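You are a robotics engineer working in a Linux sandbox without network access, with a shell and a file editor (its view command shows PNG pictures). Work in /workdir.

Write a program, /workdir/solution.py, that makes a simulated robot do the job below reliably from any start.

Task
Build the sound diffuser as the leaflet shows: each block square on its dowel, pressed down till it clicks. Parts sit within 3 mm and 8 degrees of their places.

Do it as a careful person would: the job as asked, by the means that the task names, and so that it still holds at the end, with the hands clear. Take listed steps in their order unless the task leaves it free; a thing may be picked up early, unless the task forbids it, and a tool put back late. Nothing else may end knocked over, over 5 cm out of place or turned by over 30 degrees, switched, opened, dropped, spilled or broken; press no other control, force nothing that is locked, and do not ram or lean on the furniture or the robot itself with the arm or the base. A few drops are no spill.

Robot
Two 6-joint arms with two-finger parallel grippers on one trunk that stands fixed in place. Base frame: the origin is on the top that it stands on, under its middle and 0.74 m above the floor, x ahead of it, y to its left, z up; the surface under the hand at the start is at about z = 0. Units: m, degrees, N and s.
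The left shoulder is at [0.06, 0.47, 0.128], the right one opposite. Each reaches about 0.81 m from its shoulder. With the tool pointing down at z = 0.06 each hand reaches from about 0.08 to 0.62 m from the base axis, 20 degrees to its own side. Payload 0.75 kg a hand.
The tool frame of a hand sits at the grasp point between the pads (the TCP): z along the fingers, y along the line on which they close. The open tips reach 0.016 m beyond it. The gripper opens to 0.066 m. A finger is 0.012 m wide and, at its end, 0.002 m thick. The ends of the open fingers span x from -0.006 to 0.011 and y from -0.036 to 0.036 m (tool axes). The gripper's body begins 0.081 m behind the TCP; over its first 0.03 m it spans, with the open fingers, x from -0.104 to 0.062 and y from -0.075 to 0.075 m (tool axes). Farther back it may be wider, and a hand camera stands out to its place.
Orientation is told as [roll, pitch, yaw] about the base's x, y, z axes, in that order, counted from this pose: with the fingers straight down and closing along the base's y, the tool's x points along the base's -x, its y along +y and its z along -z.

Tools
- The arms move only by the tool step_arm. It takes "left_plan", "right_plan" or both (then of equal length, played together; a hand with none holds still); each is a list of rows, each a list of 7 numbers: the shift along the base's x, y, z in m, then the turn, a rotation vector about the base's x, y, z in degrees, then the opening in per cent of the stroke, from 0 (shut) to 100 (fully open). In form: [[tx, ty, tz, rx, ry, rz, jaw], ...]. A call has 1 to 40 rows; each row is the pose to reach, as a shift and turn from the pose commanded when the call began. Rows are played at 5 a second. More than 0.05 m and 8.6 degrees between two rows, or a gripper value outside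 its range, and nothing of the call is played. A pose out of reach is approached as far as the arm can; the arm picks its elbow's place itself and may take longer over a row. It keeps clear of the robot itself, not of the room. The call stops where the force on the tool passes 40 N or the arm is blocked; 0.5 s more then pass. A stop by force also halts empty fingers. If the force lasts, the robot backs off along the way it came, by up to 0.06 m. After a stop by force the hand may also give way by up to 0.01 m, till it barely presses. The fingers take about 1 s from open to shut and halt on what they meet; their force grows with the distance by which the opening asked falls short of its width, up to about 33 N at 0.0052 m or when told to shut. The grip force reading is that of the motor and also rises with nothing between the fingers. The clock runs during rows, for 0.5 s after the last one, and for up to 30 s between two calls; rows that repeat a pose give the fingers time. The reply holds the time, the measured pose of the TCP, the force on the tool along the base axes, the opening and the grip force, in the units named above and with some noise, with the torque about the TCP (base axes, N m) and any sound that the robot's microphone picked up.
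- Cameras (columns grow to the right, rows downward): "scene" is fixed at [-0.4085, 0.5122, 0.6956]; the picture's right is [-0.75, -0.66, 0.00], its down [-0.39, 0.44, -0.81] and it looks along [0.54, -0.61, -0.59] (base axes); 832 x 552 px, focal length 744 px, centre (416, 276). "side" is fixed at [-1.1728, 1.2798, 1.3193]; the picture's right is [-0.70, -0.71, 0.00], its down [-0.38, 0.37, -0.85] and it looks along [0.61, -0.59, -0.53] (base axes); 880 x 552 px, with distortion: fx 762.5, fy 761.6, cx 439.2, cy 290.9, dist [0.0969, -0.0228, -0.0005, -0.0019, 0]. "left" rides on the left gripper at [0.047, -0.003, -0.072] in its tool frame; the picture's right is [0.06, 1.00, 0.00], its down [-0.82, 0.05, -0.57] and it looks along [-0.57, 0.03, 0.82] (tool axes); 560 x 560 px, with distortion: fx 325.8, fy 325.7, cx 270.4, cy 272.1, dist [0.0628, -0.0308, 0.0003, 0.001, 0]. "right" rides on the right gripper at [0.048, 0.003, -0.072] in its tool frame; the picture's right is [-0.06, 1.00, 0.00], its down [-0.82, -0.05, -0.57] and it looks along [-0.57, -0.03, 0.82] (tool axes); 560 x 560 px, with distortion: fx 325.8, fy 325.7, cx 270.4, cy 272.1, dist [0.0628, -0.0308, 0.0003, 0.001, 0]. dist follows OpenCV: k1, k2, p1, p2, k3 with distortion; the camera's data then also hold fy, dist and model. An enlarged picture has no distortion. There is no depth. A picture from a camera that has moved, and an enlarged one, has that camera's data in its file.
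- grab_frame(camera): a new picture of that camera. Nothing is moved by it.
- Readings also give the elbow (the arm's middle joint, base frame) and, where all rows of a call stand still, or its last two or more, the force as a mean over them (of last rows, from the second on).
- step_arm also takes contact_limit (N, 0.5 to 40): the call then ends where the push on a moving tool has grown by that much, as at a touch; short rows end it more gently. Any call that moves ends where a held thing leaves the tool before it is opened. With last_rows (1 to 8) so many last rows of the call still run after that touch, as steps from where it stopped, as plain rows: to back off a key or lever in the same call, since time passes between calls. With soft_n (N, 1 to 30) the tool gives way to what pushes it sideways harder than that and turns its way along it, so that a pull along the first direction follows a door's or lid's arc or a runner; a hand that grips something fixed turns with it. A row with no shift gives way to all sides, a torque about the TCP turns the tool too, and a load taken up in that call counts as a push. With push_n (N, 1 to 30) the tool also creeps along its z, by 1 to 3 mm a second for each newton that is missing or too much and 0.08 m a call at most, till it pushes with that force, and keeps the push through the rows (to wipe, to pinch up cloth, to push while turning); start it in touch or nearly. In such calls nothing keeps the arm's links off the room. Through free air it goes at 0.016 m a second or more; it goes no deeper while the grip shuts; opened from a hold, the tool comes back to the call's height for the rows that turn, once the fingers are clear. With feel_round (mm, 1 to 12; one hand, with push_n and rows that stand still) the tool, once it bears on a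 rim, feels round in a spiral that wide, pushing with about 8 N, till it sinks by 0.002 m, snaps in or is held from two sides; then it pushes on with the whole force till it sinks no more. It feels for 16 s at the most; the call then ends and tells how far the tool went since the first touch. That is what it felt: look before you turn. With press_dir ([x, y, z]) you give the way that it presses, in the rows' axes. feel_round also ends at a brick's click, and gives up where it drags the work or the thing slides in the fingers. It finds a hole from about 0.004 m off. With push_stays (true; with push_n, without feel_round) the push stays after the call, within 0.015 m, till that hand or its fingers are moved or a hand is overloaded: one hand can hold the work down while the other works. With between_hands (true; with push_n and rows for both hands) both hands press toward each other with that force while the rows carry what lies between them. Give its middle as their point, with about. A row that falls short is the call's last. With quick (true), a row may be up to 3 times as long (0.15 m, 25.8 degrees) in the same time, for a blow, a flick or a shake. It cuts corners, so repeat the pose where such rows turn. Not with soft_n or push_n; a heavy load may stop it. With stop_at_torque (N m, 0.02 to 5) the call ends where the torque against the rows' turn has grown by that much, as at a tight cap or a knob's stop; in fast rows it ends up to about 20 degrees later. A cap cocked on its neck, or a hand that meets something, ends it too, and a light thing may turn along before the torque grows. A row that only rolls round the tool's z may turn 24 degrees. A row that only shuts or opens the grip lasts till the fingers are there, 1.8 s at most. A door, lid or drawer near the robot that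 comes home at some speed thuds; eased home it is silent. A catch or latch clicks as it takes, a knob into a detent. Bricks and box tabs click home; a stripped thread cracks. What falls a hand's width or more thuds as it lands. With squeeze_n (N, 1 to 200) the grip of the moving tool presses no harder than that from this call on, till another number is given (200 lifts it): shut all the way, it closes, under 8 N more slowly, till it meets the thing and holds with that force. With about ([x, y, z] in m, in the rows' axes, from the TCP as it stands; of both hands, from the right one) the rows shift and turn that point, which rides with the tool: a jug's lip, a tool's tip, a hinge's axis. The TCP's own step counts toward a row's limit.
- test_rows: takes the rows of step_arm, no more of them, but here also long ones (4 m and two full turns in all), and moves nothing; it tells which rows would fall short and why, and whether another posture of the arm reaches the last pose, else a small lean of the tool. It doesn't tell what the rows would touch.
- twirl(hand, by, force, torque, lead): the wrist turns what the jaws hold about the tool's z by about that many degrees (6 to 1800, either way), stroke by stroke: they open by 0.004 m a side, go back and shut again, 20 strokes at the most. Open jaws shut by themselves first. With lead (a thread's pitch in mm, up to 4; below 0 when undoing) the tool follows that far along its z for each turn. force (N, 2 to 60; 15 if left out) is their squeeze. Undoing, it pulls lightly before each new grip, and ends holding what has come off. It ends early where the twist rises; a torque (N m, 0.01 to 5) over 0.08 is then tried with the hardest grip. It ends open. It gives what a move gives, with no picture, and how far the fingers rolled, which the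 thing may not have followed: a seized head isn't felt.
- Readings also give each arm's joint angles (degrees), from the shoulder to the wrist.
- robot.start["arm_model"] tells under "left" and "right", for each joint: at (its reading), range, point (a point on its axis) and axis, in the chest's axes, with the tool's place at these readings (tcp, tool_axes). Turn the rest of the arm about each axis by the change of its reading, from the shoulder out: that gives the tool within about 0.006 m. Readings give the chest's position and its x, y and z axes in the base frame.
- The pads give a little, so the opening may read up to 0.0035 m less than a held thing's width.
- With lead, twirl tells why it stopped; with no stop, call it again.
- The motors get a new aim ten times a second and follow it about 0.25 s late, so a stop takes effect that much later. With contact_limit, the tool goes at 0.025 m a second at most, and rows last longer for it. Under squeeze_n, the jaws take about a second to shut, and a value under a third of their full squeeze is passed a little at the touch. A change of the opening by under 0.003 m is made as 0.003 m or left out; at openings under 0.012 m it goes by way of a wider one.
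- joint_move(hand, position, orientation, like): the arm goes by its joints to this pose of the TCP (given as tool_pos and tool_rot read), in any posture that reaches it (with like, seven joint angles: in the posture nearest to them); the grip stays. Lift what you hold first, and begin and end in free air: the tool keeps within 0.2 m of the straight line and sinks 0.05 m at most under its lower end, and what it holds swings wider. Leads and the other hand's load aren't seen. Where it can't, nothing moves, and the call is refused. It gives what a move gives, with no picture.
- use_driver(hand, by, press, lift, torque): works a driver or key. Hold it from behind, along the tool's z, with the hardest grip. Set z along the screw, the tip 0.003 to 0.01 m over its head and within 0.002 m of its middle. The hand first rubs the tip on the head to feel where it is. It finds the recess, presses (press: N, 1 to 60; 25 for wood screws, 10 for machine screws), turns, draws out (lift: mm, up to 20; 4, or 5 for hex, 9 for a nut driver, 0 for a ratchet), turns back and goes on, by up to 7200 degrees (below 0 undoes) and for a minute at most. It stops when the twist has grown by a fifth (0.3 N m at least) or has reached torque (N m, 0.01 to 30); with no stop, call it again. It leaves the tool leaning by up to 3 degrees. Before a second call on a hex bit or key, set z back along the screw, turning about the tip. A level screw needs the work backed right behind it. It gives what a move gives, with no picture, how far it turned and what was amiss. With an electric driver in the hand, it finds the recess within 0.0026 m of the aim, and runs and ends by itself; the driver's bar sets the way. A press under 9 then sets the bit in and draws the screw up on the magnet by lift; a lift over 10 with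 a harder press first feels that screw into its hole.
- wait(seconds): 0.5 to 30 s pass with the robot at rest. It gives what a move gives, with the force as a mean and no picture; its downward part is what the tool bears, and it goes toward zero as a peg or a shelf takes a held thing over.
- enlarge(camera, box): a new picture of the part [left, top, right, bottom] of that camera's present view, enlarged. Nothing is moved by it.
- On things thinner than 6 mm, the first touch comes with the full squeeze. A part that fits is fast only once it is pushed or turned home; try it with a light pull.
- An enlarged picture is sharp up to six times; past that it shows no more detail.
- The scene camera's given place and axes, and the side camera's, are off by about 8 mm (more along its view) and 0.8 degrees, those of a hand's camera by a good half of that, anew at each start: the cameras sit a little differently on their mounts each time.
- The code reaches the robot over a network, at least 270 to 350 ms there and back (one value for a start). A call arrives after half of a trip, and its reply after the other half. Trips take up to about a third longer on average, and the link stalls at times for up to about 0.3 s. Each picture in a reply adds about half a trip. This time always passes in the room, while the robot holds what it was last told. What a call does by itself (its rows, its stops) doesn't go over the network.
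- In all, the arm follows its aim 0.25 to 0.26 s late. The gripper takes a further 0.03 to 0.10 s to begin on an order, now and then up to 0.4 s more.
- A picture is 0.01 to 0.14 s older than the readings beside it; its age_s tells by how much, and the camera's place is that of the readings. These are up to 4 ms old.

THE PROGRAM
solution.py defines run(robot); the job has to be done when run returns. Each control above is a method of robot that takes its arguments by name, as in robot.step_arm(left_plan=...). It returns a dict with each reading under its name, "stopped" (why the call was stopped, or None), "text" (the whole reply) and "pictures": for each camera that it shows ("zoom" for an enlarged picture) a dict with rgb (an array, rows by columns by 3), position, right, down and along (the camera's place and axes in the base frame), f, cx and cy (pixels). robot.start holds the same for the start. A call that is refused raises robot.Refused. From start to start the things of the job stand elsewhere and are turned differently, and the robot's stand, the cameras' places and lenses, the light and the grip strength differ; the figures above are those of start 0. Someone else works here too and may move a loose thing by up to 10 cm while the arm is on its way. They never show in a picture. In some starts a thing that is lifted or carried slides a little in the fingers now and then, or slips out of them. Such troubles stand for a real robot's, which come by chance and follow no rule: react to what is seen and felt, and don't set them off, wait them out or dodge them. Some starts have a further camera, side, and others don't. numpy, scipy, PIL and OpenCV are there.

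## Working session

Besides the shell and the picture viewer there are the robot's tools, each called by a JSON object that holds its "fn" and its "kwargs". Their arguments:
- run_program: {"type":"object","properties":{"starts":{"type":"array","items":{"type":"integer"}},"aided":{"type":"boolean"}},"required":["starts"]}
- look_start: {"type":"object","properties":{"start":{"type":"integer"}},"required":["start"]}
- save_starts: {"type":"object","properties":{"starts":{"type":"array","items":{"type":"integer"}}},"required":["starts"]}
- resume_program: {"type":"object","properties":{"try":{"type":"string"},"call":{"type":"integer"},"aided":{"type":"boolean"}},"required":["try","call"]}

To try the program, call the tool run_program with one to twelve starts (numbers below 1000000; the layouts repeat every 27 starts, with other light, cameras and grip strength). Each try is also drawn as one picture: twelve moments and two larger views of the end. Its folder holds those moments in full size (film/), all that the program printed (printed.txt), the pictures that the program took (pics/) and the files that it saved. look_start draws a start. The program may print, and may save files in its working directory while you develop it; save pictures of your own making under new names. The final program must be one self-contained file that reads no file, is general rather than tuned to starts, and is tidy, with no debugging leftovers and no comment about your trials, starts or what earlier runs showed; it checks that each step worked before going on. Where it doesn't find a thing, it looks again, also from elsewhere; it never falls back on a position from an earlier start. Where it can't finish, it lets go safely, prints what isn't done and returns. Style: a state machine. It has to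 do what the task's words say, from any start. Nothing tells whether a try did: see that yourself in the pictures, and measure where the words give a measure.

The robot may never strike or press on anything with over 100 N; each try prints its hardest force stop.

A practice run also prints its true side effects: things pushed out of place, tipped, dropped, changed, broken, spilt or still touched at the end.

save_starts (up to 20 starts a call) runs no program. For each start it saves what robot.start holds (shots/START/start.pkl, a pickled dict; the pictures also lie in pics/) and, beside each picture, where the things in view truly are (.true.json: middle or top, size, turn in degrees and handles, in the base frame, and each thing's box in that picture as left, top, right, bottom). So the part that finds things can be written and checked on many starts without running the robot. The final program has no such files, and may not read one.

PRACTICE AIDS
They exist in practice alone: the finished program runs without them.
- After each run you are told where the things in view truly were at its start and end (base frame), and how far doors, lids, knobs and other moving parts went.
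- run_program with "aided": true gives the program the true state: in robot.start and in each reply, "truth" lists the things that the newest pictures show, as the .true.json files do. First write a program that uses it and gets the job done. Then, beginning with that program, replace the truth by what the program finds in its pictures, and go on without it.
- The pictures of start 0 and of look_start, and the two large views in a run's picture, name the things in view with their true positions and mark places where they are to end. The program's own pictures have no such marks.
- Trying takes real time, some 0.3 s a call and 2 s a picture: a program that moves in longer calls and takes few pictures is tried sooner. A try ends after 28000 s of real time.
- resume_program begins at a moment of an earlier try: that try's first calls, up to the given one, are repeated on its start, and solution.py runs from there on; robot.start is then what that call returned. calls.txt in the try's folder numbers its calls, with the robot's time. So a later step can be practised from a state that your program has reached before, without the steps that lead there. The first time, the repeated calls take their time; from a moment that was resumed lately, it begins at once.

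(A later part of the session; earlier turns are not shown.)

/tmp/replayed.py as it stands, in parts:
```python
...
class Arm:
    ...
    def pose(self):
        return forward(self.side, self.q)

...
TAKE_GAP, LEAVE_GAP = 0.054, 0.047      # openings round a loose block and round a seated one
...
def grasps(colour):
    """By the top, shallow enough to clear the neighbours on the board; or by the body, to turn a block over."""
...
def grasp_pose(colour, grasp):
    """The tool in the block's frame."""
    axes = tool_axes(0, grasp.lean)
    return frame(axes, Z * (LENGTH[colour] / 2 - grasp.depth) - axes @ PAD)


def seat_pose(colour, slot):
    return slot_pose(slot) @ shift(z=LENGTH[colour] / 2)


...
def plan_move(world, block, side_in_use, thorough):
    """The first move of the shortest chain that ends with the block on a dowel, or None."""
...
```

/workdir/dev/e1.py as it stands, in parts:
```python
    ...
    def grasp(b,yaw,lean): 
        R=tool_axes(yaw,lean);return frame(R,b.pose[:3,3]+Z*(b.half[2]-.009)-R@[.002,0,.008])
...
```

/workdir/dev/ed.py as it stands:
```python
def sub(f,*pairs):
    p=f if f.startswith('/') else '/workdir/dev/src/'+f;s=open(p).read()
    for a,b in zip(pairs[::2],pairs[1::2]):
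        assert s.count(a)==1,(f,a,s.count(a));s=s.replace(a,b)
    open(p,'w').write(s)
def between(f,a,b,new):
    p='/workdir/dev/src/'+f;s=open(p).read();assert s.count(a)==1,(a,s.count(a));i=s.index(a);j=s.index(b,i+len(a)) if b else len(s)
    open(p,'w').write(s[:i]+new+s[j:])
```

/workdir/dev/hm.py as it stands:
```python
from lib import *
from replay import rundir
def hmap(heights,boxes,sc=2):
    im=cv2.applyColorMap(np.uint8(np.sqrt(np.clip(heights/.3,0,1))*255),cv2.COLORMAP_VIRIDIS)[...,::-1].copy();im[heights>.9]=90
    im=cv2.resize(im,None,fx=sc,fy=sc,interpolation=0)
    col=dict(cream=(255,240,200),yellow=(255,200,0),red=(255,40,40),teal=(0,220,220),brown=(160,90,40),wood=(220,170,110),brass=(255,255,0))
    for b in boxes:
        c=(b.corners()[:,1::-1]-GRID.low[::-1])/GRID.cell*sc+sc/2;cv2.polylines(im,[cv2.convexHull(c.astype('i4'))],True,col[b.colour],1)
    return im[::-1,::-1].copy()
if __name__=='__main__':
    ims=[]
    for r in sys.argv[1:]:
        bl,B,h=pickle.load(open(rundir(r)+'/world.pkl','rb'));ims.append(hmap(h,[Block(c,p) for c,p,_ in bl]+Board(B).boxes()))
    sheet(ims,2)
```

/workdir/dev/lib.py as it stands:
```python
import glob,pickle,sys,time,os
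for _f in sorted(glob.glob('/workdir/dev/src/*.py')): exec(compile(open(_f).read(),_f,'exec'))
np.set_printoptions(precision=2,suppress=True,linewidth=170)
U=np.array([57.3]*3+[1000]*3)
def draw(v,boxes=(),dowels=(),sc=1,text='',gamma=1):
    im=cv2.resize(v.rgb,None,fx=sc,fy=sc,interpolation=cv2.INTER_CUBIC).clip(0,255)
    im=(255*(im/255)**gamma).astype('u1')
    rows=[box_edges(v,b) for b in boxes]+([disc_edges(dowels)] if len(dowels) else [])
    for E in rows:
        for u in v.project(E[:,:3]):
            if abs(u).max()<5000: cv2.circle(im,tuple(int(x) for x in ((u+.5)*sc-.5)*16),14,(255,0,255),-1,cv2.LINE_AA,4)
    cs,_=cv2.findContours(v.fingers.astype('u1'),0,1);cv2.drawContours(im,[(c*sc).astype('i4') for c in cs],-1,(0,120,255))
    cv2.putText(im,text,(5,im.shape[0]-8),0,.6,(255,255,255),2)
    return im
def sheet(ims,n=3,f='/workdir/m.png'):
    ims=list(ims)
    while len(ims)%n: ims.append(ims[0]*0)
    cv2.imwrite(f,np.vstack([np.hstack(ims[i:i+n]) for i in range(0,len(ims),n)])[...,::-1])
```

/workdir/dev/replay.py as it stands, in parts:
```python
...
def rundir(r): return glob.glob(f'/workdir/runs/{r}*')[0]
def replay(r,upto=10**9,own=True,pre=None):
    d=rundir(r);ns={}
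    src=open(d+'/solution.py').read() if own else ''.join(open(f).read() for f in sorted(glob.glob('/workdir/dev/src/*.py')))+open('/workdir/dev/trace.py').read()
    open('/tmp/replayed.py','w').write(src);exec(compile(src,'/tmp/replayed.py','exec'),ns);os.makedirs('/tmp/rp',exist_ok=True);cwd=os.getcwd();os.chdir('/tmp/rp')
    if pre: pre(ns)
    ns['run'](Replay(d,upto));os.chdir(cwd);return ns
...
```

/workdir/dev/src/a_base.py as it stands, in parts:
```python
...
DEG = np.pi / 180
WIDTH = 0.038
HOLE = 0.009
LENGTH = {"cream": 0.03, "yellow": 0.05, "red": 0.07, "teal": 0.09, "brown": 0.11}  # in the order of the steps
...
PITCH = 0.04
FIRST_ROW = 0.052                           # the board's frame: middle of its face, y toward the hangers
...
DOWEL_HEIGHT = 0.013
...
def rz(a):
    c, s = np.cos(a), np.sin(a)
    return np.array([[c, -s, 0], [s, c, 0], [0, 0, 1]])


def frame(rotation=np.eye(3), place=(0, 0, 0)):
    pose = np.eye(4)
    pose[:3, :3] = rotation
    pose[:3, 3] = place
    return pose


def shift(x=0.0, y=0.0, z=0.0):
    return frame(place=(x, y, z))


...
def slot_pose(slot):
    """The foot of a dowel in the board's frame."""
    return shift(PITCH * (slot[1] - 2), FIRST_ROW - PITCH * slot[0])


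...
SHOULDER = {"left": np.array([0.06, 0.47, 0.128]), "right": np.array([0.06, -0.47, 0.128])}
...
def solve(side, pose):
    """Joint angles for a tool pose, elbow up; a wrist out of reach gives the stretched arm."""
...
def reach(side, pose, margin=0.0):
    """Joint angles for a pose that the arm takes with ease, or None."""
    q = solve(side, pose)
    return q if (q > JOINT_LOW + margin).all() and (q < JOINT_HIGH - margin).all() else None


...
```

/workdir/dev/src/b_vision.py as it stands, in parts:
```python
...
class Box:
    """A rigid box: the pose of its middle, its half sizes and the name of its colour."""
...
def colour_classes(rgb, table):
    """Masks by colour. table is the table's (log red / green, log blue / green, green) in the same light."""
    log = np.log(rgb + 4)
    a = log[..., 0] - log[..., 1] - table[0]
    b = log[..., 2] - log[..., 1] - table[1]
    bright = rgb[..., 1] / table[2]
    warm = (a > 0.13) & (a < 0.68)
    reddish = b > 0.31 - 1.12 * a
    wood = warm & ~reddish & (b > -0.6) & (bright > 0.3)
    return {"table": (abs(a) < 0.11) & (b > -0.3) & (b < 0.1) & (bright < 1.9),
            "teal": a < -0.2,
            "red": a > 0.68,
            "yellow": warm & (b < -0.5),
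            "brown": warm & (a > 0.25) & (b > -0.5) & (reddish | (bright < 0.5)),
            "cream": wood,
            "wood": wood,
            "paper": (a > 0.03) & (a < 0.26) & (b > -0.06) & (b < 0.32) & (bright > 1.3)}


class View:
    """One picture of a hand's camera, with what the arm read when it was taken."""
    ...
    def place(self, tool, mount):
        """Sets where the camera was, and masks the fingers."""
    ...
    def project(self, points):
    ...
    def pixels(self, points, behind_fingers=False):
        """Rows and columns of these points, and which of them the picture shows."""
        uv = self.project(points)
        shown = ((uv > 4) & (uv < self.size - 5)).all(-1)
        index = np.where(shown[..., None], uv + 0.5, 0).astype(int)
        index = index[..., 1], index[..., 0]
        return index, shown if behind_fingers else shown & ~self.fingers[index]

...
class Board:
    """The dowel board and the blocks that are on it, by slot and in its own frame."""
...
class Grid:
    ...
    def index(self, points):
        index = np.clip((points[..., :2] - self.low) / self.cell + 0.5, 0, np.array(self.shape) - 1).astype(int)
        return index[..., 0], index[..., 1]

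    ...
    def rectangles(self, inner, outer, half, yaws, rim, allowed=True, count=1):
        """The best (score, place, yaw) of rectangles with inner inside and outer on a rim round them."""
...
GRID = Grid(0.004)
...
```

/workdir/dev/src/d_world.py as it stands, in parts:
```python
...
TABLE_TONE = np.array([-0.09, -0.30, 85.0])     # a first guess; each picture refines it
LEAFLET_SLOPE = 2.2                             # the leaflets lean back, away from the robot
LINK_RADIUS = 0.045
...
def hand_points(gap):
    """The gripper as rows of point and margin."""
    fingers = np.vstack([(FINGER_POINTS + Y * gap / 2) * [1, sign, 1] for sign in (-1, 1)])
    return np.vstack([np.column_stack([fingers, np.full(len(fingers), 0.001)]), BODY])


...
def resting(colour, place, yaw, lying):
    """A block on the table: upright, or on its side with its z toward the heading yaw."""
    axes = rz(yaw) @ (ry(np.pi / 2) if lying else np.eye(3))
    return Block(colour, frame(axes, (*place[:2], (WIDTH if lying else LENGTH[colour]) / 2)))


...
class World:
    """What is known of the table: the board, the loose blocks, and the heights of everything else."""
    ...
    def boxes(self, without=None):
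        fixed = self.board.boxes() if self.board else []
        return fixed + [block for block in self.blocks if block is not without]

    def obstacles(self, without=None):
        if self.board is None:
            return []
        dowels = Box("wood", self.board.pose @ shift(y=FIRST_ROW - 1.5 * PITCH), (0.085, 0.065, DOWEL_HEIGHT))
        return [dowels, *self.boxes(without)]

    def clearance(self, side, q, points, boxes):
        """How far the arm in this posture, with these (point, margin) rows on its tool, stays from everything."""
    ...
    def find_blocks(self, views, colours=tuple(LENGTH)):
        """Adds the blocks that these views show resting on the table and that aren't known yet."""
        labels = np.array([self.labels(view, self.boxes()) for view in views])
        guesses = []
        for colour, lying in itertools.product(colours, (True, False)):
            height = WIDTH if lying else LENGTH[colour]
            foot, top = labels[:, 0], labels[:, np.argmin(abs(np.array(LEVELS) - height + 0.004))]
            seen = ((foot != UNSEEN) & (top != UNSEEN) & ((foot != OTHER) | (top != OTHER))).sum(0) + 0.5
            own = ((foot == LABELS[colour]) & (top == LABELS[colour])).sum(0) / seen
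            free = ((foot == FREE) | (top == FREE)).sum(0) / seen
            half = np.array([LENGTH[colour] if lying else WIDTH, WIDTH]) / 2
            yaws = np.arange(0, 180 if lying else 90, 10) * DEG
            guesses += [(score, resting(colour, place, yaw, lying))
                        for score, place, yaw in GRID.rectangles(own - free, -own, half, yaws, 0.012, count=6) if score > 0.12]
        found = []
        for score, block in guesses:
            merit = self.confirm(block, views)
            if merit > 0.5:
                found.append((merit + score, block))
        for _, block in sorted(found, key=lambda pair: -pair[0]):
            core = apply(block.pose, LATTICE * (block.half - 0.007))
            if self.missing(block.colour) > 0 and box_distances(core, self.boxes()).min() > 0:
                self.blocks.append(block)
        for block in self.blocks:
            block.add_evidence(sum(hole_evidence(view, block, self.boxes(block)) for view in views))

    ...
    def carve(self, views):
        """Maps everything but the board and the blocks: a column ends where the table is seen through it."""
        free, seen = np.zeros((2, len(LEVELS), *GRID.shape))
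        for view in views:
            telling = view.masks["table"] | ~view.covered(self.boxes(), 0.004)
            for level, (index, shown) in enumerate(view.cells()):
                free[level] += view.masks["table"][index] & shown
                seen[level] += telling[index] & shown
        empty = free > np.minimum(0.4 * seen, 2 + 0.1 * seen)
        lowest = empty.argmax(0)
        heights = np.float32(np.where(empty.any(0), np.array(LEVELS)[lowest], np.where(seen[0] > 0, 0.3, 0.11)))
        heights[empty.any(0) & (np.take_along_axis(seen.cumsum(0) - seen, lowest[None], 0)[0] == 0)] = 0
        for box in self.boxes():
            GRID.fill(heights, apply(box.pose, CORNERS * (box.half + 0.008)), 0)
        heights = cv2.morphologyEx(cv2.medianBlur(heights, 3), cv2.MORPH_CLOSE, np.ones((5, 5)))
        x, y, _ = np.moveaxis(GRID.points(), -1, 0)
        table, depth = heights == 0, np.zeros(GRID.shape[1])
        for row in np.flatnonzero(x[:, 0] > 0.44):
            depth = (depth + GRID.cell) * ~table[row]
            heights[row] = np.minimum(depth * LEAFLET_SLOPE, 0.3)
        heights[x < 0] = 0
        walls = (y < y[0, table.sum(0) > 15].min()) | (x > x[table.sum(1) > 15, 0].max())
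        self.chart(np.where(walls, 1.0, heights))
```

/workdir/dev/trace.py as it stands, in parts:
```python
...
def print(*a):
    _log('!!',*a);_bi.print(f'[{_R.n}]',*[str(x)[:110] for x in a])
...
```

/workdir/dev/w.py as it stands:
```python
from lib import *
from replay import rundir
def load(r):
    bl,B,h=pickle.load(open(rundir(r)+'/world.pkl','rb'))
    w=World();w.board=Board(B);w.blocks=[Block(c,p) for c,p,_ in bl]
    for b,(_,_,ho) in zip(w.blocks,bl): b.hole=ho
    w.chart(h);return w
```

```bash
cd /workdir/dev; python3 - <<'EOF'
from ed import *
sub('d_world.py','''        dowels = Box("wood", self.board.pose @ shift(y=FIRST_ROW - 1.5 * PITCH), (0.085, 0.065, DOWEL_HEIGHT))
        return [dowels, *self.boxes(without)]''','''        dowels = [Box("wood", self.board.pose @ slot_pose(slot), (HOLE / 2, HOLE / 2, DOWEL_HEIGHT))
                  for slot in SLOTS if slot not in self.board.seated]
        return dowels + self.boxes(without)''')
EOF
cat > t8.py <<'EOF'
from w import *
def simulate(w,verbose=True):
    side='left';n=0;t0=time.time()
    for colour in LENGTH:
        while True:
            blocks=[b for b in w.blocks if b.colour==colour]
            if not blocks: break
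            blocks.sort(key=lambda b:(b.pose[2,2]<.9,))
            m=None
            for th,b in itertools.product((False,True),blocks):
                m=plan_move(w,b,side,th)
                if m: break
            if not m:
                print('   STUCK',[(b.colour,b.pose[:3,3].round(3)) for b in blocks])
                for b in blocks: w.blocks.remove(b)
                break
            n+=1;side=m.side
            if verbose: print(colour,(b.pose[:3,3]*1e3).round(),m.side,round(m.grasp.lean/DEG),round(m.grasp.depth*1e3),round(m.start.cost,2),round(m.end.cost,2),m.end.slot,(m.end.pose[:3,3]*1e3).round(),th)
            if m.end.slot is None: b.pose=m.end.pose
            else:
                w.blocks.remove(b);w.board.seated[m.end.slot]=Box(colour,seat_pose(colour,m.end.slot),b.half)
            if n>70: print('LOOP');return
    print('moves',n,'seated',len(w.board.seated),'time',round(time.time()-t0))
if __name__=='__main__':
  for r in sys.argv[1:]: simulate(load(r),len(sys.argv)==2)
EOF
python3 t8.py 015_start7; python3 t8.py 015_start0 015_start14 015_start16
```

```text
cream [163. 168.  15.] left 18 7 0.13 0.16 (1, 3) [371.  -7.  42.] False
cream [260. 289.  15.] left 18 7 0.15 0.16 (3, 2) [295.  40.  42.] False
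cream [ 227. -346.   15.] right 26 6 0.26 0.2 (2, 0) [342. 116.  42.] False
cream [ 280. -166.   15.] right 26 6 0.25 0.21 (0, 1) [418.  69.  42.] False
yellow [159. 287.  19.] left -40 19 0.34 2.4 None [184. 256.  25.] False
yellow [184. 256.  25.] left 18 13 0.0 0.05 (3, 3) [291.  -0.  52.] False
yellow [204.  80.  20.] left 66 19 0.45 3.18 None [192. 120.  25.] False
yellow [192. 120.  25.] left 18 13 0.07 0.05 (1, 4) [367. -47.  52.] False
yellow [ 343. -202.   19.] right 56 19 0.82 2.52 None [ 316. -200.   25.] False
yellow [ 316. -200.   25.] right 18 13 0.03 0.03 (2, 1) [338.  76.  52.] False
   STUCK [('yellow', array([0.6 , 0.37, 0.02]))]
red [344. 222.  18.] left 56 27 0.27 2.54 None [288. 232.  35.] False
red [288. 232.  35.] left 18 13 0.03 0.06 (1, 2) [375.  33.  62.] False
red [75. 85. 20.] right -90 35 0.5 5.15 None [128.  76.  19.] True
red [128.  76.  19.] left 56 27 0.15 2.5 None [128.  76.  35.] False
red [128.  76.  35.] left 18 13 0.02 0.06 (0, 0) [422. 109.  62.] False
red [ 91. -83.  19.] left -90 35 0.56 5.18 None [116. -72.  19.] True
red [116. -72.  19.] left 48 27 0.25 2.52 None [128. -24.  35.] False
red [128. -24.  35.] left 18 13 0.01 0.07 (2, 4) [328. -44.  62.] False
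red [ 427. -432.   18.] right 90 35 0.23 5.79 None [ 444. -396.   19.] True
red [ 444. -396.   19.] right 48 27 0.17 2.94 None [ 332. -156.   35.] False
red [ 332. -156.   35.] left 33 11 0.12 0.21 (3, 1) [299.  80.  62.] False
teal [ 213. -112.   19.] right 78 34 0.24 2.76 None [ 208. -132.   45.] False
teal [ 208. -132.   45.] right 18 13 0.01 0.08 (3, 4) [288. -40.  72.] False
teal [ 556. -180.   19.] right -48 34 0.5 2.75 None [ 528. -208.   45.] False
teal [ 528. -208.   45.] right 33 11 0.1 0.21 (2, 2) [335.  36.  72.] False
teal [ 416. -226.   17.] right 56 34 0.41 3.18 None [ 404. -168.   45.] False
teal [ 404. -168.   45.] right 40 11 0.27 0.46 (0, 2) [414.  29.  72.] False
teal [377. 328.  18.] left 48 34 0.35 2.51 None [372. 272.  45.] False
teal [372. 272.  45.] left 18 13 0.0 0.06 (1, 0) [382. 112.  72.] False
brown [ 349. -363.   18.] right 48 42 0.33 2.59 None [ 352. -320.   55.] False
brown [ 352. -320.   55.] right 18 13 0.01 0.03 (2, 3) [331.  -4.  82.] False
brown [471. 349.  18.] left 78 42 0.54 2.71 None [372. 224.  55.] False
brown [372. 224.  55.] left 18 13 0.01 0.06 (3, 0) [302. 119.  82.] False
brown [ 543. -346.   19.] right 48 42 0.2 2.61 None [ 512. -212.   55.] False
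brown [ 512. -212.   55.] right 18 13 0.0 0.05 (0, 4) [407. -51.  82.] False
brown [ 143. -317.   18.] right 48 42 0.24 2.87 None [ 200. -176.   55.] False
brown [ 200. -176.   55.] right 33 11 0.19 0.21 (1, 1) [378.  72.  82.] False
moves 37 seated 19 time 44
   STUCK [('red', array([ 0.35, -0.52,  0.02]))]
moves 34 seated 17 time 36
   STUCK [('brown', array([ 0.41, -0.1 ,  0.02]))]
moves 38 seated 19 time 47
   STUCK [('brown', array([ 0.5 , -0.13,  0.02]))]
moves 35 seated 18 time 34
```

```bash
cd /workdir/dev; cat > t9.py <<'EOF'
from w import *
for r,col,xy in (('015_start7','yellow',(.6,.37)),('015_start0','red',(.35,-.52)),('015_start14','brown',(.41,-.1)),('015_start16','brown',(.5,-.13))):
    w=load(r);b=min(w.blocks,key=lambda b:np.linalg.norm(b.pose[:2,3]-xy))
    order=list(LENGTH);w.blocks=[k for k in w.blocks if k is b or order.index(k.colour)>order.index(col)]
    boxes=w.obstacles(b);print(r,b.colour,b.pose[:3,3],b.pose[:3,2])
    for g in grasps(col):
        if g.by_top: continue
        for side in SHOULDER:
          for k in range(4):
            tool=b.pose@frame(rz(k*np.pi/2))@grasp_pose(col,g)
            if tool[2,2]<.05 and abs(tool[2,1])<.72:
                q=solve(side,tool)
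                if q[2]>12*DEG: print('  ',side,k,round(g.lean/DEG),reach(side,tool) is not None,reach(side,shift(z=.04)@tool) is not None,round(w.clearance(side,q,hand_points(TAKE_GAP),boxes),4),round(w.clearance(side,q,hand_points(TAKE_GAP),[]),4),(q/DEG).round())
EOF
python3 t9.py
```

```text
015_start7 yellow [0.6  0.37 0.02] [0.73 0.69 0.  ]
   left 2 -78 True True -0.1243 -0.1243 [ -6.  53.  44.  -9.  90. 131.]
   left 0 78 True True -0.1076 -0.1076 [ -6.  54.  42.  -9.  91. -49.]
   left 2 -90 True True -0.1205 -0.1205 [-10.  44.  60.   0.  75. 126.]
   left 0 90 True True -0.1293 -0.1293 [-10.  45.  59.   0.  76. -53.]
   left 2 -132 True True -0.1083 -0.1083 [-24.  36.  87.  53.  51.  80.]
   left 0 132 True True -0.1121 -0.1121 [-24.  36.  87.  52.  51. -99.]
015_start0 red [ 0.35 -0.52  0.02] [ 0.91  0.41 -0.  ]
   right 2 -40 True True -0.2643 -0.2643 [  3.  33.  97. -17.  98. 164.]
   right 0 40 True True -0.2556 -0.2556 [  3.  34.  96. -17.  98. -16.]
   right 2 -48 True True -0.252 -0.252 [  2.  28. 101. -15.  90. 163.]
   right 0 48 True True -0.2437 -0.2437 [  2.  29. 101. -15.  90. -17.]
   right 2 -56 True True -0.2403 -0.2403 [  0.  23. 106. -13.  83. 162.]
   right 0 56 True True -0.2326 -0.2326 [  1.  24. 106. -13.  83. -18.]
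   right 2 -66 True True -0.236 -0.236 [ -2.  17. 113. -11.  73. 159.]
   right 0 66 True True -0.2062 -0.2062 [ -1.  17. 112. -11.  73. -20.]
   right 2 -78 True True -0.2181 -0.2181 [ -5.   9. 120.  -7.  61. 155.]
   right 0 78 True True -0.1876 -0.1876 [ -4.  10. 120.  -7.  61. -25.]
   right 2 -90 True True -0.0477 -0.0477 [-10.   2. 130.  -0.  48. 146.]
   right 0 90 True True -0.1733 -0.1733 [ -9.   3. 129.  -0.  48. -33.]
   right 2 -132 True True -0.9432 -0.9432 [-33.  -3. 153.  84.  34.  48.]
   right 0 132 True True -0.9406 -0.9406 [ -32.   -3.  152.   83.   34. -130.]
015_start14 brown [ 0.41 -0.1   0.02] [1.   0.01 0.01]
   right 2 -66 True True -0.0149 -0.0149 [  40.   56.   42.   15.  101. -140.]
   right 0 66 True True -0.128 -0.128 [ 40.  57.  40.  15. 102.  40.]
   right 2 -78 True True 0.0061 0.0061 [  43.   46.   58.    8.   84. -139.]
   right 0 78 True True -0.058 -0.058 [42. 47. 57.  8. 85. 40.]
   right 2 -90 True True 0.0076 0.0076 [  47.   37.   75.   -0.   68. -134.]
   right 0 90 True True 0.0076 0.0076 [47. 37. 74. -0. 69. 46.]
   right 2 -132 True True 0.0027 0.0043 [ 61.  28. 102. -60.  42. -77.]
   right 0 132 True True 0.0026 0.0037 [ 60.  28. 102. -59.  42. 103.]
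015_start16 brown [ 0.5  -0.13  0.02] [ 0.02  1.   -0.  ]
   right 2 -78 True True -0.0119 -0.0119 [ 42.  59.  33.  -9.  96. 133.]
   right 0 78 True False -0.0127 -0.0127 [ 42.  60.  30.  -9.  97. -47.]
   right 2 -90 True True -0.0039 -0.0039 [ 37.  46.  56.  -0.  77. 129.]
   right 0 90 True True -0.0039 -0.0039 [ 38.  47.  55.  -0.  78. -51.]
   right 2 -132 True True -0.0031 -0.0031 [24. 36. 87. 52. 50. 83.]
   right 0 132 True True -0.0011 -0.0011 [ 25.  36.  86.  52.  50. -97.]
```

View /workdir/start0/pics/000_side.png

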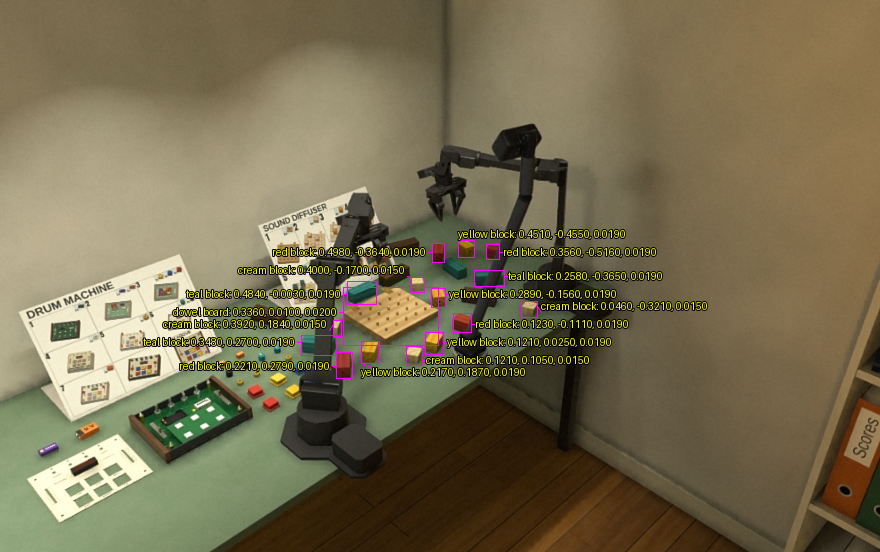

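```bash
cd /workdir; ls shots shots/7 shots/7/pics; ls runs/015_start7 runs/015_start7/pics | head -60; cat shots/7/pics/*scene*.true.json | head -c 1500
```

```text
shots:
0
1
10
11
12
13
14
15
16
17
18
19
2
3
4
5
6
7
8
9

shots/7:
pics
start.pkl

shots/7/pics:
000_left.json
000_left.png
000_left.true.json
000_right.json
000_right.png
000_right.true.json
000_scene.json
000_scene.png
000_scene.true.json
000_side.json
000_side.png
000_side.true.json
runs/015_start7:
calls.txt
film
film.png
pics
printed.txt
rec.pkl
solution.py
trace.txt
world.pkl

runs/015_start7/pics:
000_left.json
000_left.png
000_right.json
000_right.png
000_scene.json
000_scene.png
000_side.json
000_side.png
005_left.json
005_left.png
007_left.json
007_left.png
010_left.json
010_left.png
013_left.json
013_left.png
016_left.json
016_left.png
019_left.json
019_left.png
022_left.json
022_left.png
025_left.json
025_left.png
027_left.json
027_left.png
030_left.json
030_left.png
032_left.json
032_left.png
035_left.json
035_left.png
037_left.json
037_left.png
040_left.json
040_left.png
042_left.json
042_left.png
045_left.json
045_left.png
049_right.json
049_right.png
052_right.json
052_right.png
055_right.json
055_right.png
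057_right.json
057_right.png
{"time_s": 0.0, "things": [{"name": "dowel board", "centre": [0.377, 0.038, 0.02], "size": [0.22, 0.218, 0.039], "yaw": -94.0, "tilt": 0, "foot_top_z": [0.0, 0.039], "box": [343, 233, 462, 304]}, {"name": "cream block", "centre": [0.164, 0.169, 0.015], "size": [0.038, 0.038, 0.03], "yaw": -92.0, "tilt": 0, "foot_top_z": [0.0, 0.03], "box": [430, 337, 453, 363]}, {"name": "cream block", "centre": [0.234, -0.343, 0.015], "size": [0.038, 0.038, 0.03], "yaw": -63.0, "tilt": 0, "foot_top_z": [0.0, 0.03], "box": [519, 189, 535, 209]}, {"name": "cream block", "centre": [0.259, 0.291, 0.015], "size": [0.038, 0.038, 0.03], "yaw": 82.0, "tilt": 0, "foot_top_z": [0.0, 0.03], "box": [364, 357, 387, 381]}, {"name": "cream block", "centre": [0.285, -0.163, 0.015], "size": [0.038, 0.038, 0.03], "yaw": -106.0, "tilt": 0, "foot_top_z": [0.0, 0.03], "box": [463, 222, 485, 245]}, {"name": "yellow block", "centre": [0.348, -0.197, 0.019], "size": [0.038, 0.038, 0.05], "yaw": -93.0, "tilt": 90, "foot_top_z": [0.0, 0.038], "box": [449, 200, 473, 227]}, {"name": "yellow block", "centre": [0.159, 0.288, 0.019], "size": [0.038, 0.038, 0.05], "yaw": 37.0, "tilt": 90, "foot_top_z": [0.0, 0.038], "box": [411, 377, 426, 401]}, {"name": "yellow block", "centre": [0.206, 0.085, 0.019], "size": [0.038, 0.038, 0.05], "yaw": 122.0, "tilt": 90, "foot_top_z": [0.0, 0.038], "box": [438, 301, 455, 328]}, {"name": "yellow block", "centre": [0.594, 0.381, 0.019], "size": [0.038, 0.038, 0.05], "yaw": 45.0, "tilt": 9
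```

```bash
cd /workdir/dev; cat > sv.py <<'EOF'
"""survey views of a run, cached"""
from lib import *
from replay import replay,rundir
def survey(r):
    f=f'/tmp/sv_{r}.pkl'
    if not os.path.exists(f):
        box={}
        def pre(ns):
            def fb(self,views,*a):
                box['d']=([(dict(rgb=v.rgb.astype('u1'),f=v.focal[0],fy=v.focal[1],cx=v.centre[0]+.5,cy=v.centre[1]+.5,dist=v.dist),v.side,v.reading,v.gap,v.table,v.tool,np.linalg.inv(v.tool)@v.pose) for v in views],self.board.pose);raise SystemExit
            ns['World'].find_blocks=fb
        replay(r,pre=pre);pickle.dump(box['d'],open(f,'wb'))
    vs,B=pickle.load(open(f,'rb'));views=[]
    for p,s,rd,g,t,tool,m in vs:
        v=View(p,s,rd,g,t);v.place(tool,m);views.append(v)
    w=World();w.board=Board(B);return w,views
EOF
cat > t9.py <<'EOF'
from sv import *
w,V=survey('015_start0')
ims=[]
for i,v in enumerate(V):
    if v.masks['paper'].mean()<.08: continue
    im=v.rgb.astype('u1').copy()
    for y0,y1,x0 in ((-.205,.218,.537),(.468,.89,.54)):
      for s,c in ((2.2,(255,0,0)),(2.75,(0,0,255)),(1.73,(0,255,0))):
        for y in (y0,y1):
            z=np.linspace(0,.27,28);P=np.c_[x0+z/s,0*z+y,z]
            for u in v.project(P):
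                if abs(u).max()<900: cv2.circle(im,(int(u[0]),int(u[1])),1,c,-1)
    cv2.putText(im,str(i),(5,20),0,.6,(255,255,255),2);ims.append(im)
print(len(ims));sheet(ims[:6])
EOF
python3 t9.py
```

```text
seated 0 cpu 10
15
```

View /workdir/m.png

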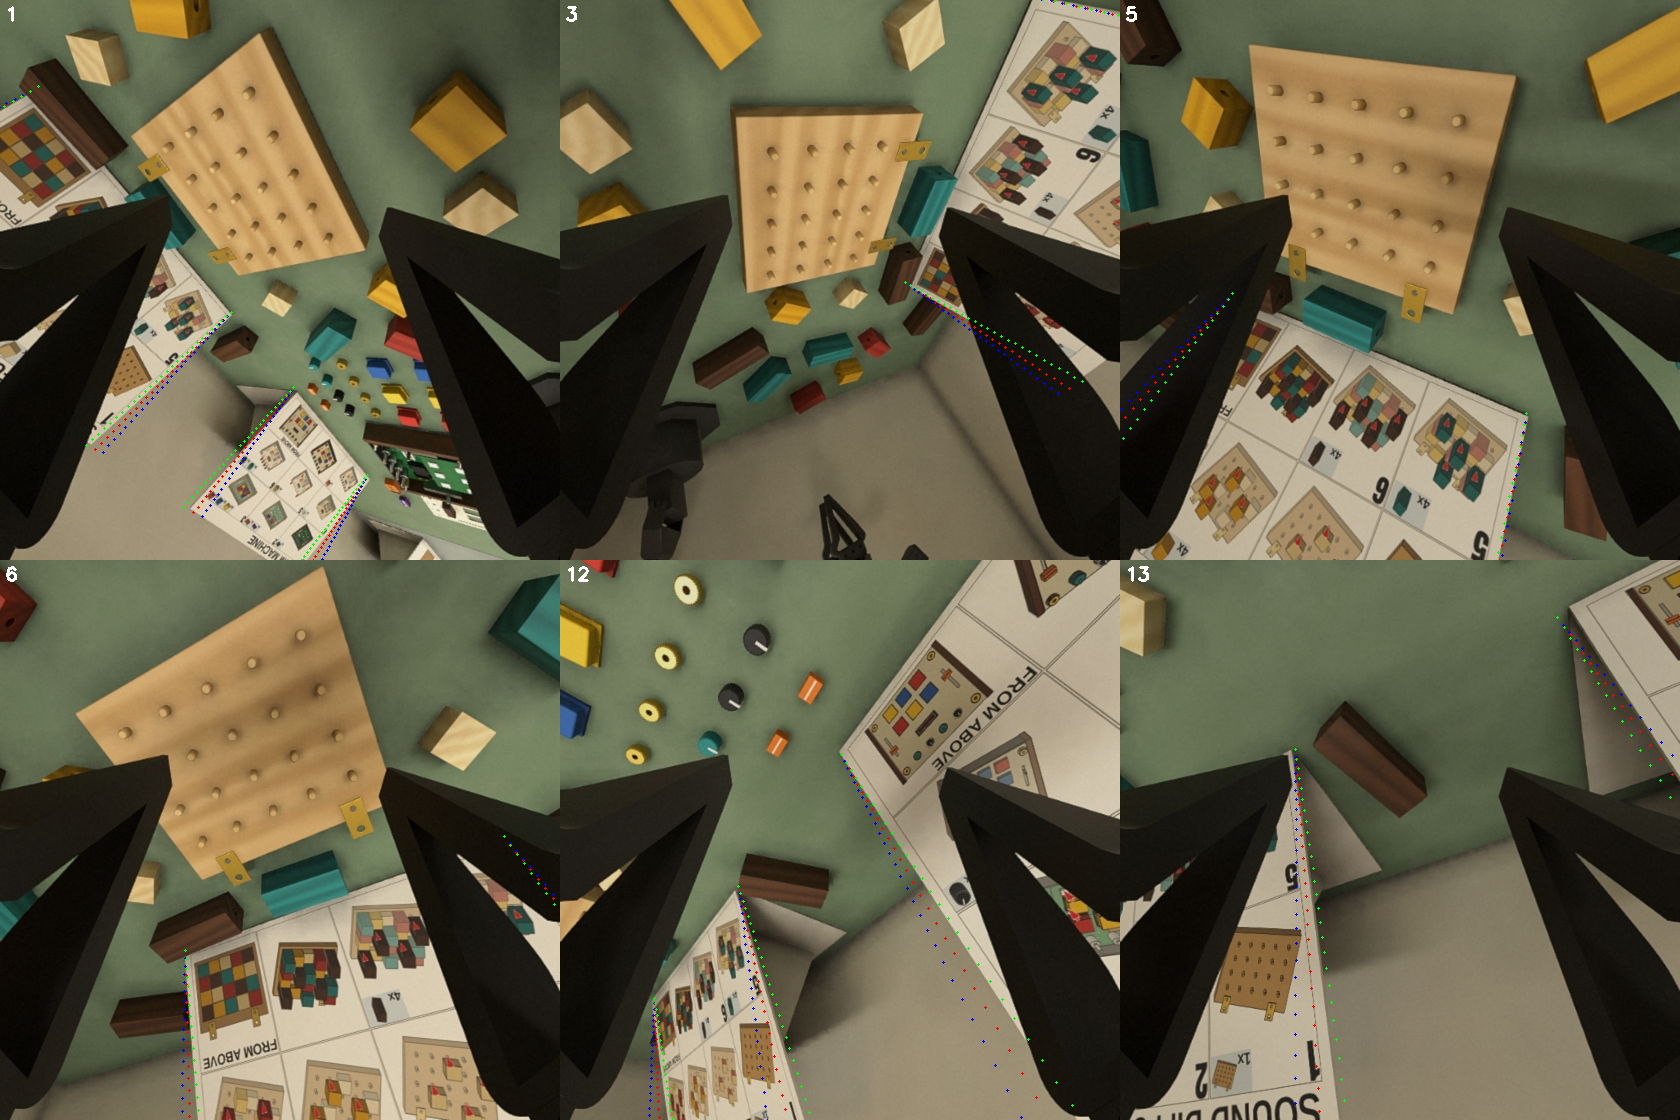

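```bash
cd /workdir/dev; cat > t9.py <<'EOF'
from sv import *
for r in ('015_start0','015_start7','015_start14','015_start16'):
    w,V=survey(r)
    sift=cv2.SIFT_create();F=[]
    for v in V:
        m=cv2.morphologyEx(v.masks['paper'].astype('u1'),cv2.MORPH_CLOSE,np.ones((25,25)))*~v.fingers
        if m.mean()<.05: continue
        k,d=sift.detectAndCompute(cv2.cvtColor(v.rgb.astype('u1'),cv2.COLOR_RGB2GRAY),m.astype('u1'))
        if d is None or len(k)<10: continue
        K=np.array([[v.focal[0],0,v.centre[0]],[0,v.focal[1],v.centre[1]],[0,0,1]])
        u=cv2.undistortPoints(np.float32([p.pt for p in k])[:,None],K,v.dist)[:,0];ray=np.c_[u,np.ones(len(u))]@v.pose[:3,:3].T
        F.append((v.pose[:3,3],ray/np.linalg.norm(ray,axis=1)[:,None],d))
    P=[]
    for a,b in itertools.combinations(F,2):
        for m,n in cv2.BFMatcher().knnMatch(a[2],b[2],k=2):
            if m.distance<.75*n.distance:
                r1,r2=a[1][m.queryIdx],b[1][m.trainIdx]
                if r1@r2>.97: continue
                t=np.linalg.lstsq(np.c_[r1,-r2],b[0]-a[0],rcond=None)[0];p,q=a[0]+t[0]*r1,b[0]+t[1]*r2
                if np.linalg.norm(p-q)<.0015 and t.min()>0: P.append((p+q)/2)
    P=np.array(P);P=P[(P[:,0]>.45)&(P[:,0]<.75)&(P[:,2]>.005)&(P[:,2]<.3)]
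    for sel in (P[:,1]<.35,P[:,1]>.4):
        Q=P[sel]
        if len(Q)<8: continue
        x=least_squares(lambda x:(Q[:,0]-x[0]-x[1]*Q[:,2]-x[2]*(Q[:,1]-Q[:,1].mean()))*1e3,[.53,.5,0],loss='cauchy').x
        print(r,len(Q),'foot',round(x[0],4),'slope',round(1/x[1],2),'deg',round(np.arctan(x[1])/DEG,1),'yaw',round(x[2]/DEG,1),Q.min(0),Q.max(0))
EOF
python3 t9.py
```

```text
015_start0 1305 foot 0.5299 slope 1.76 deg 29.6 yaw 0.1 [ 0.47 -0.2   0.01] [0.73 0.28 0.28]
seated 0 cpu 12
015_start7 1670 foot 0.5272 slope 1.74 deg 29.9 yaw 0.3 [ 0.47 -0.12  0.01] [0.68 0.3  0.26]
015_start7 34 foot 0.5365 slope 1.81 deg 28.9 yaw 1.7 [0.55 0.53 0.01] [0.66 0.76 0.23]
seated 0 cpu 22
015_start14 704 foot 0.4824 slope 1.74 deg 29.8 yaw 0.1 [ 0.46 -0.14  0.01] [0.63 0.27 0.25]
seated 0 cpu 33
015_start16 98 foot 0.5312 slope 1.63 deg 31.5 yaw 0.1 [ 0.53 -0.18  0.01] [0.68 0.22 0.24]
```

```bash
cd /workdir/dev; cat > t9.py <<'EOF'
from sv import *
ims=[]
for r,col,xy,ly in (('015_start0','cream',(.392,.184),False),('015_start0','yellow',(.451,-.455),True),('015_start16','cream',(.4,-.11),False)):
    w,V=survey(r)
    oc=World.confirm
    def conf(s,b,views):
        p=b.pose[:3,3].copy();m=oc(s,b,views)
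        if np.linalg.norm(p[:2]-xy)<.03: print('  ',b.colour,p,b.pose[:3,3],b.pose[2,2].round(1),m)
        return m
    World.confirm=conf;print(r,col);w.find_blocks(V);World.confirm=oc
    P=np.array([[*xy,.02]]);n=0
    for v in sorted(V,key=lambda v:np.linalg.norm(v.pose[:3,3]-P[0])):
        (i,j),ok=v.pixels(P)
        if ok[0] and n<5:
            n+=1;im=v.rgb.astype('u1').copy();m=np.zeros_like(im)
            for c,k in (('cream',(255,255,200)),('yellow',(255,200,0)),('brown',(120,60,20)),('table',(0,100,0)),('red',(255,0,0)),('teal',(0,200,200))): m[v.masks[c]]=k
            f=lambda a:cv2.resize(cv2.getRectSubPix(a,(110,110),(float(j[0]),float(i[0]))),None,fx=1.5,fy=1.5)
            ims.append(np.hstack([f(im),f(m)]))
    while len(ims)%5: ims.append(ims[0]*0)
sheet(ims,5)
EOF
python3 t9.py
```

```text
015_start0 cream
015_start0 yellow
015_start16 cream
```

View /workdir/m.png

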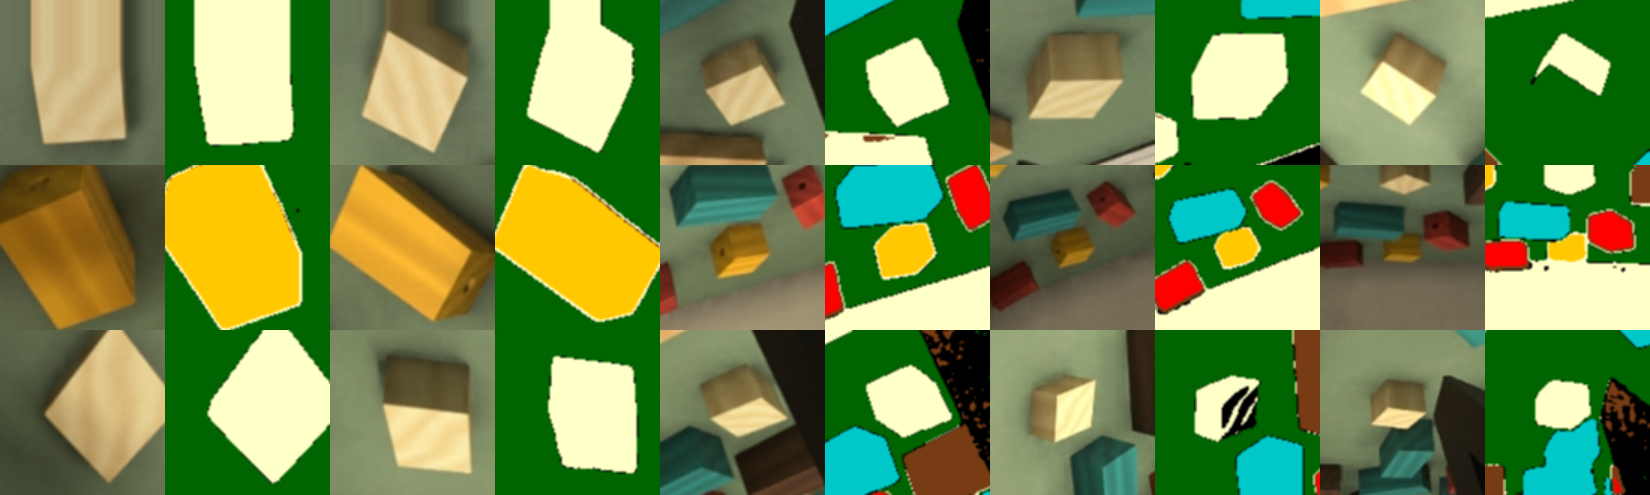

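```bash
cd /workdir/dev; python3 - <<'EOF'
from ed import *
sub('b_vision.py','''    wood = warm & ~reddish & (b > -0.6) & (bright > 0.3)
    return {"table": (abs(a) < 0.11) & (b > -0.3) & (b < 0.1) & (bright < 1.9),''','''    glaring = rgb[..., 0] > 235
    wood = (warm & ~reddish | glaring & (a < 0.3)) & (b > -0.6) & (bright > 0.3)
    return {"table": (abs(a) < 0.11) & (b > -0.3) & (b < 0.1) & (bright < 1.9) & ~glaring,''',
''',
            "paper": (a > 0.03) & (a < 0.26) & (b > -0.06) & (b < 0.32) & (bright > 1.3)}''','}')
sub('d_world.py','LEAFLET_SLOPE = 2.2                             # the leaflets lean back, away from the robot','LEAFLET_SLOPE = np.tan(60 * DEG)                # the leaflets face the robot and lean back',
'''            guesses += [(score, resting(colour, place, yaw, lying))
                        for score, place, yaw in GRID.rectangles(own - free, -own, half, yaws, 0.012, count=6) if score > 0.12]''',
'''            guesses += [(score, resting(colour, place, yaw, lying))
                        for score, place, yaw in GRID.rectangles(own - free, free - own, half, yaws, 0.012, count=10)
                        if score > 0.45]''')
between('d_world.py','        table, depth = heights == 0','        heights[x < 0] = 0','''        table = heights == 0
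        wide = cv2.morphologyEx(np.uint8(~table & (x > 0.44) & (x < 0.62)), cv2.MORPH_OPEN, np.ones((1, 61)))
        heights[x > 0.44] = np.minimum(heights[x > 0.44], WIDTH)
        heights[x > x[wide > 0].min(initial=1) - 0.02] = 0
        for row, column in zip(*np.nonzero(np.diff(wide.astype(int), axis=0) > 0)):
            if wide[row + 1:row + 3, column].all() and row + 1 <= wide[:, max(column - 45, 0):column + 46].any(1).argmax() + 2:
                heights[:, column] = np.maximum(heights[:, column], np.minimum((x[:, 0] - x[row, 0]) * LEAFLET_SLOPE, 0.28))
''')
EOF
cat > t9.py <<'EOF'
from sv import *
from hm import hmap
import json
ims=[]
for r in sys.argv[1:]:
    w,V=survey(r);t=time.time();w.find_blocks(V);w.carve(V);print(r,len(w.blocks),round(time.time()-t,1))
    ims.append(hmap(w.heights,w.boxes()))
    pickle.dump(([(x.colour,x.pose,x.hole) for x in w.blocks],w.board.pose,w.heights),open(rundir(r)+'/world.pkl','wb'))
sheet(ims,2)
EOF
python3 t9.py 015_start0 015_start7 015_start14 015_start16
```

```text
015_start0 20 5.9
015_start7 20 4.8
015_start14 20 4.8
015_start16 20 4.9
```

View /workdir/m.png

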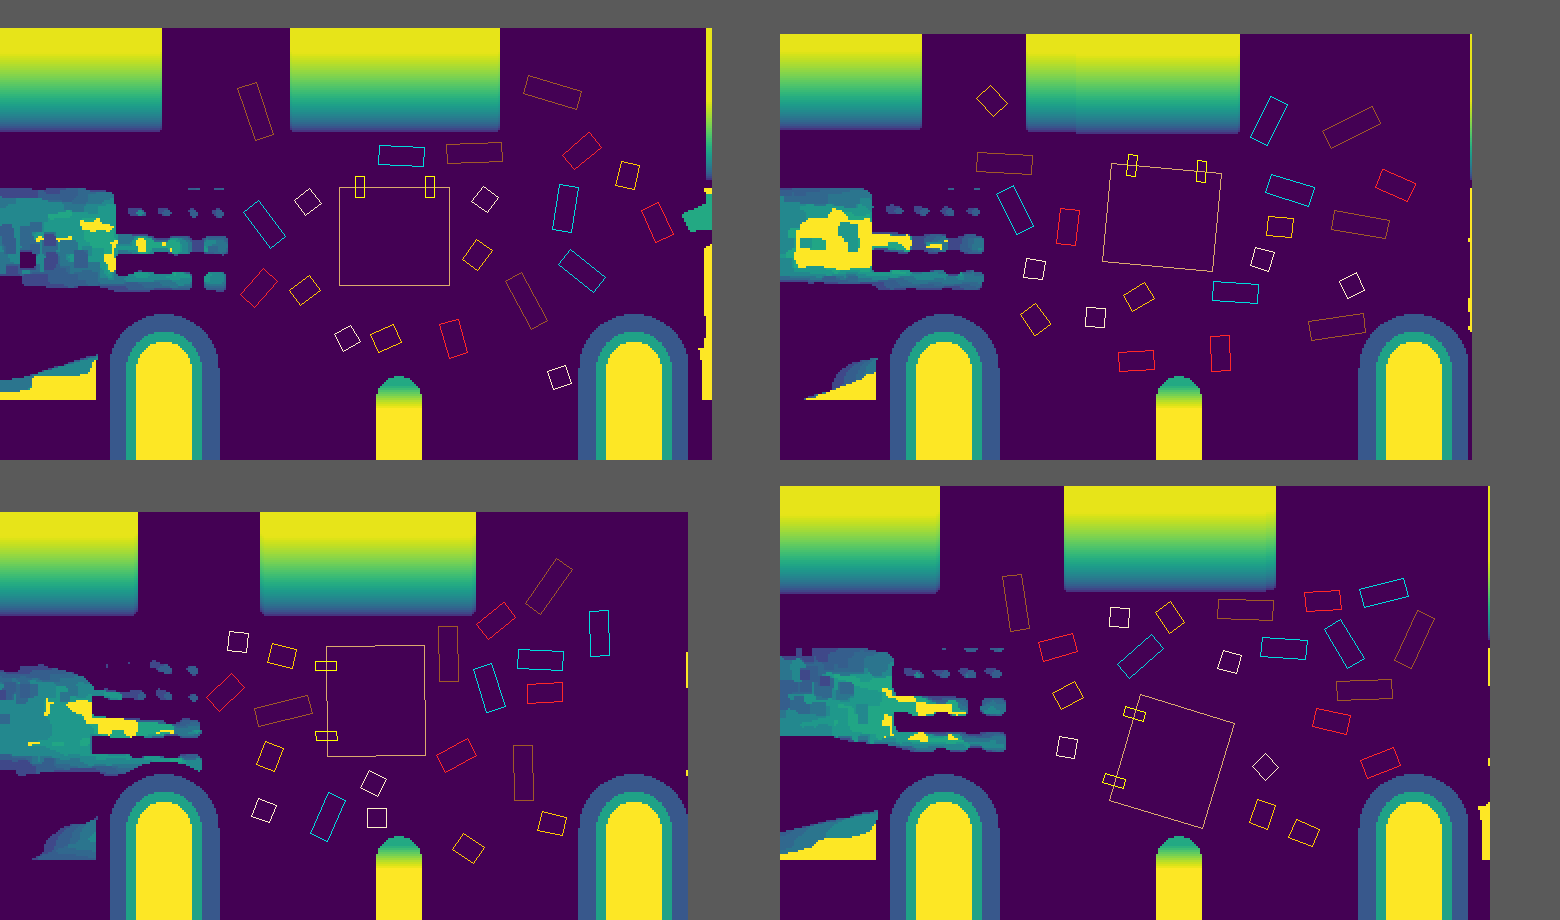

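```bash
cd /workdir/dev; python3 - <<'EOF'
from ed import *
between('d_world.py','        wide = cv2.morph','        heights[x < 0] = 0','''        screened = cv2.morphologyEx(np.uint8(~table & (x > 0.44) & (x < 0.66) & (y > -0.5)), cv2.MORPH_OPEN, np.ones((19, 61)))
        if screened.any():
            foot = screened.any(1).argmax()
            heights[foot:] = np.minimum((x[foot:] - x[foot - 1]) * LEAFLET_SLOPE, 0.28) * screened[foot + 4]
''')
EOF
python3 t9.py 015_start0 015_start7 015_start14 015_start16; python3 t8.py 015_start0 015_start7 015_start14 015_start16
```

```text
015_start0 20 5.8
015_start7 20 4.9
015_start14 20 4.7
015_start16 20 4.8
moves 39 seated 20 time 41
   STUCK [('yellow', array([0.6 , 0.37, 0.02]))]
moves 37 seated 19 time 43
   STUCK [('red', array([ 0.48, -0.19,  0.02]))]
moves 38 seated 19 time 51
moves 39 seated 20 time 47
```

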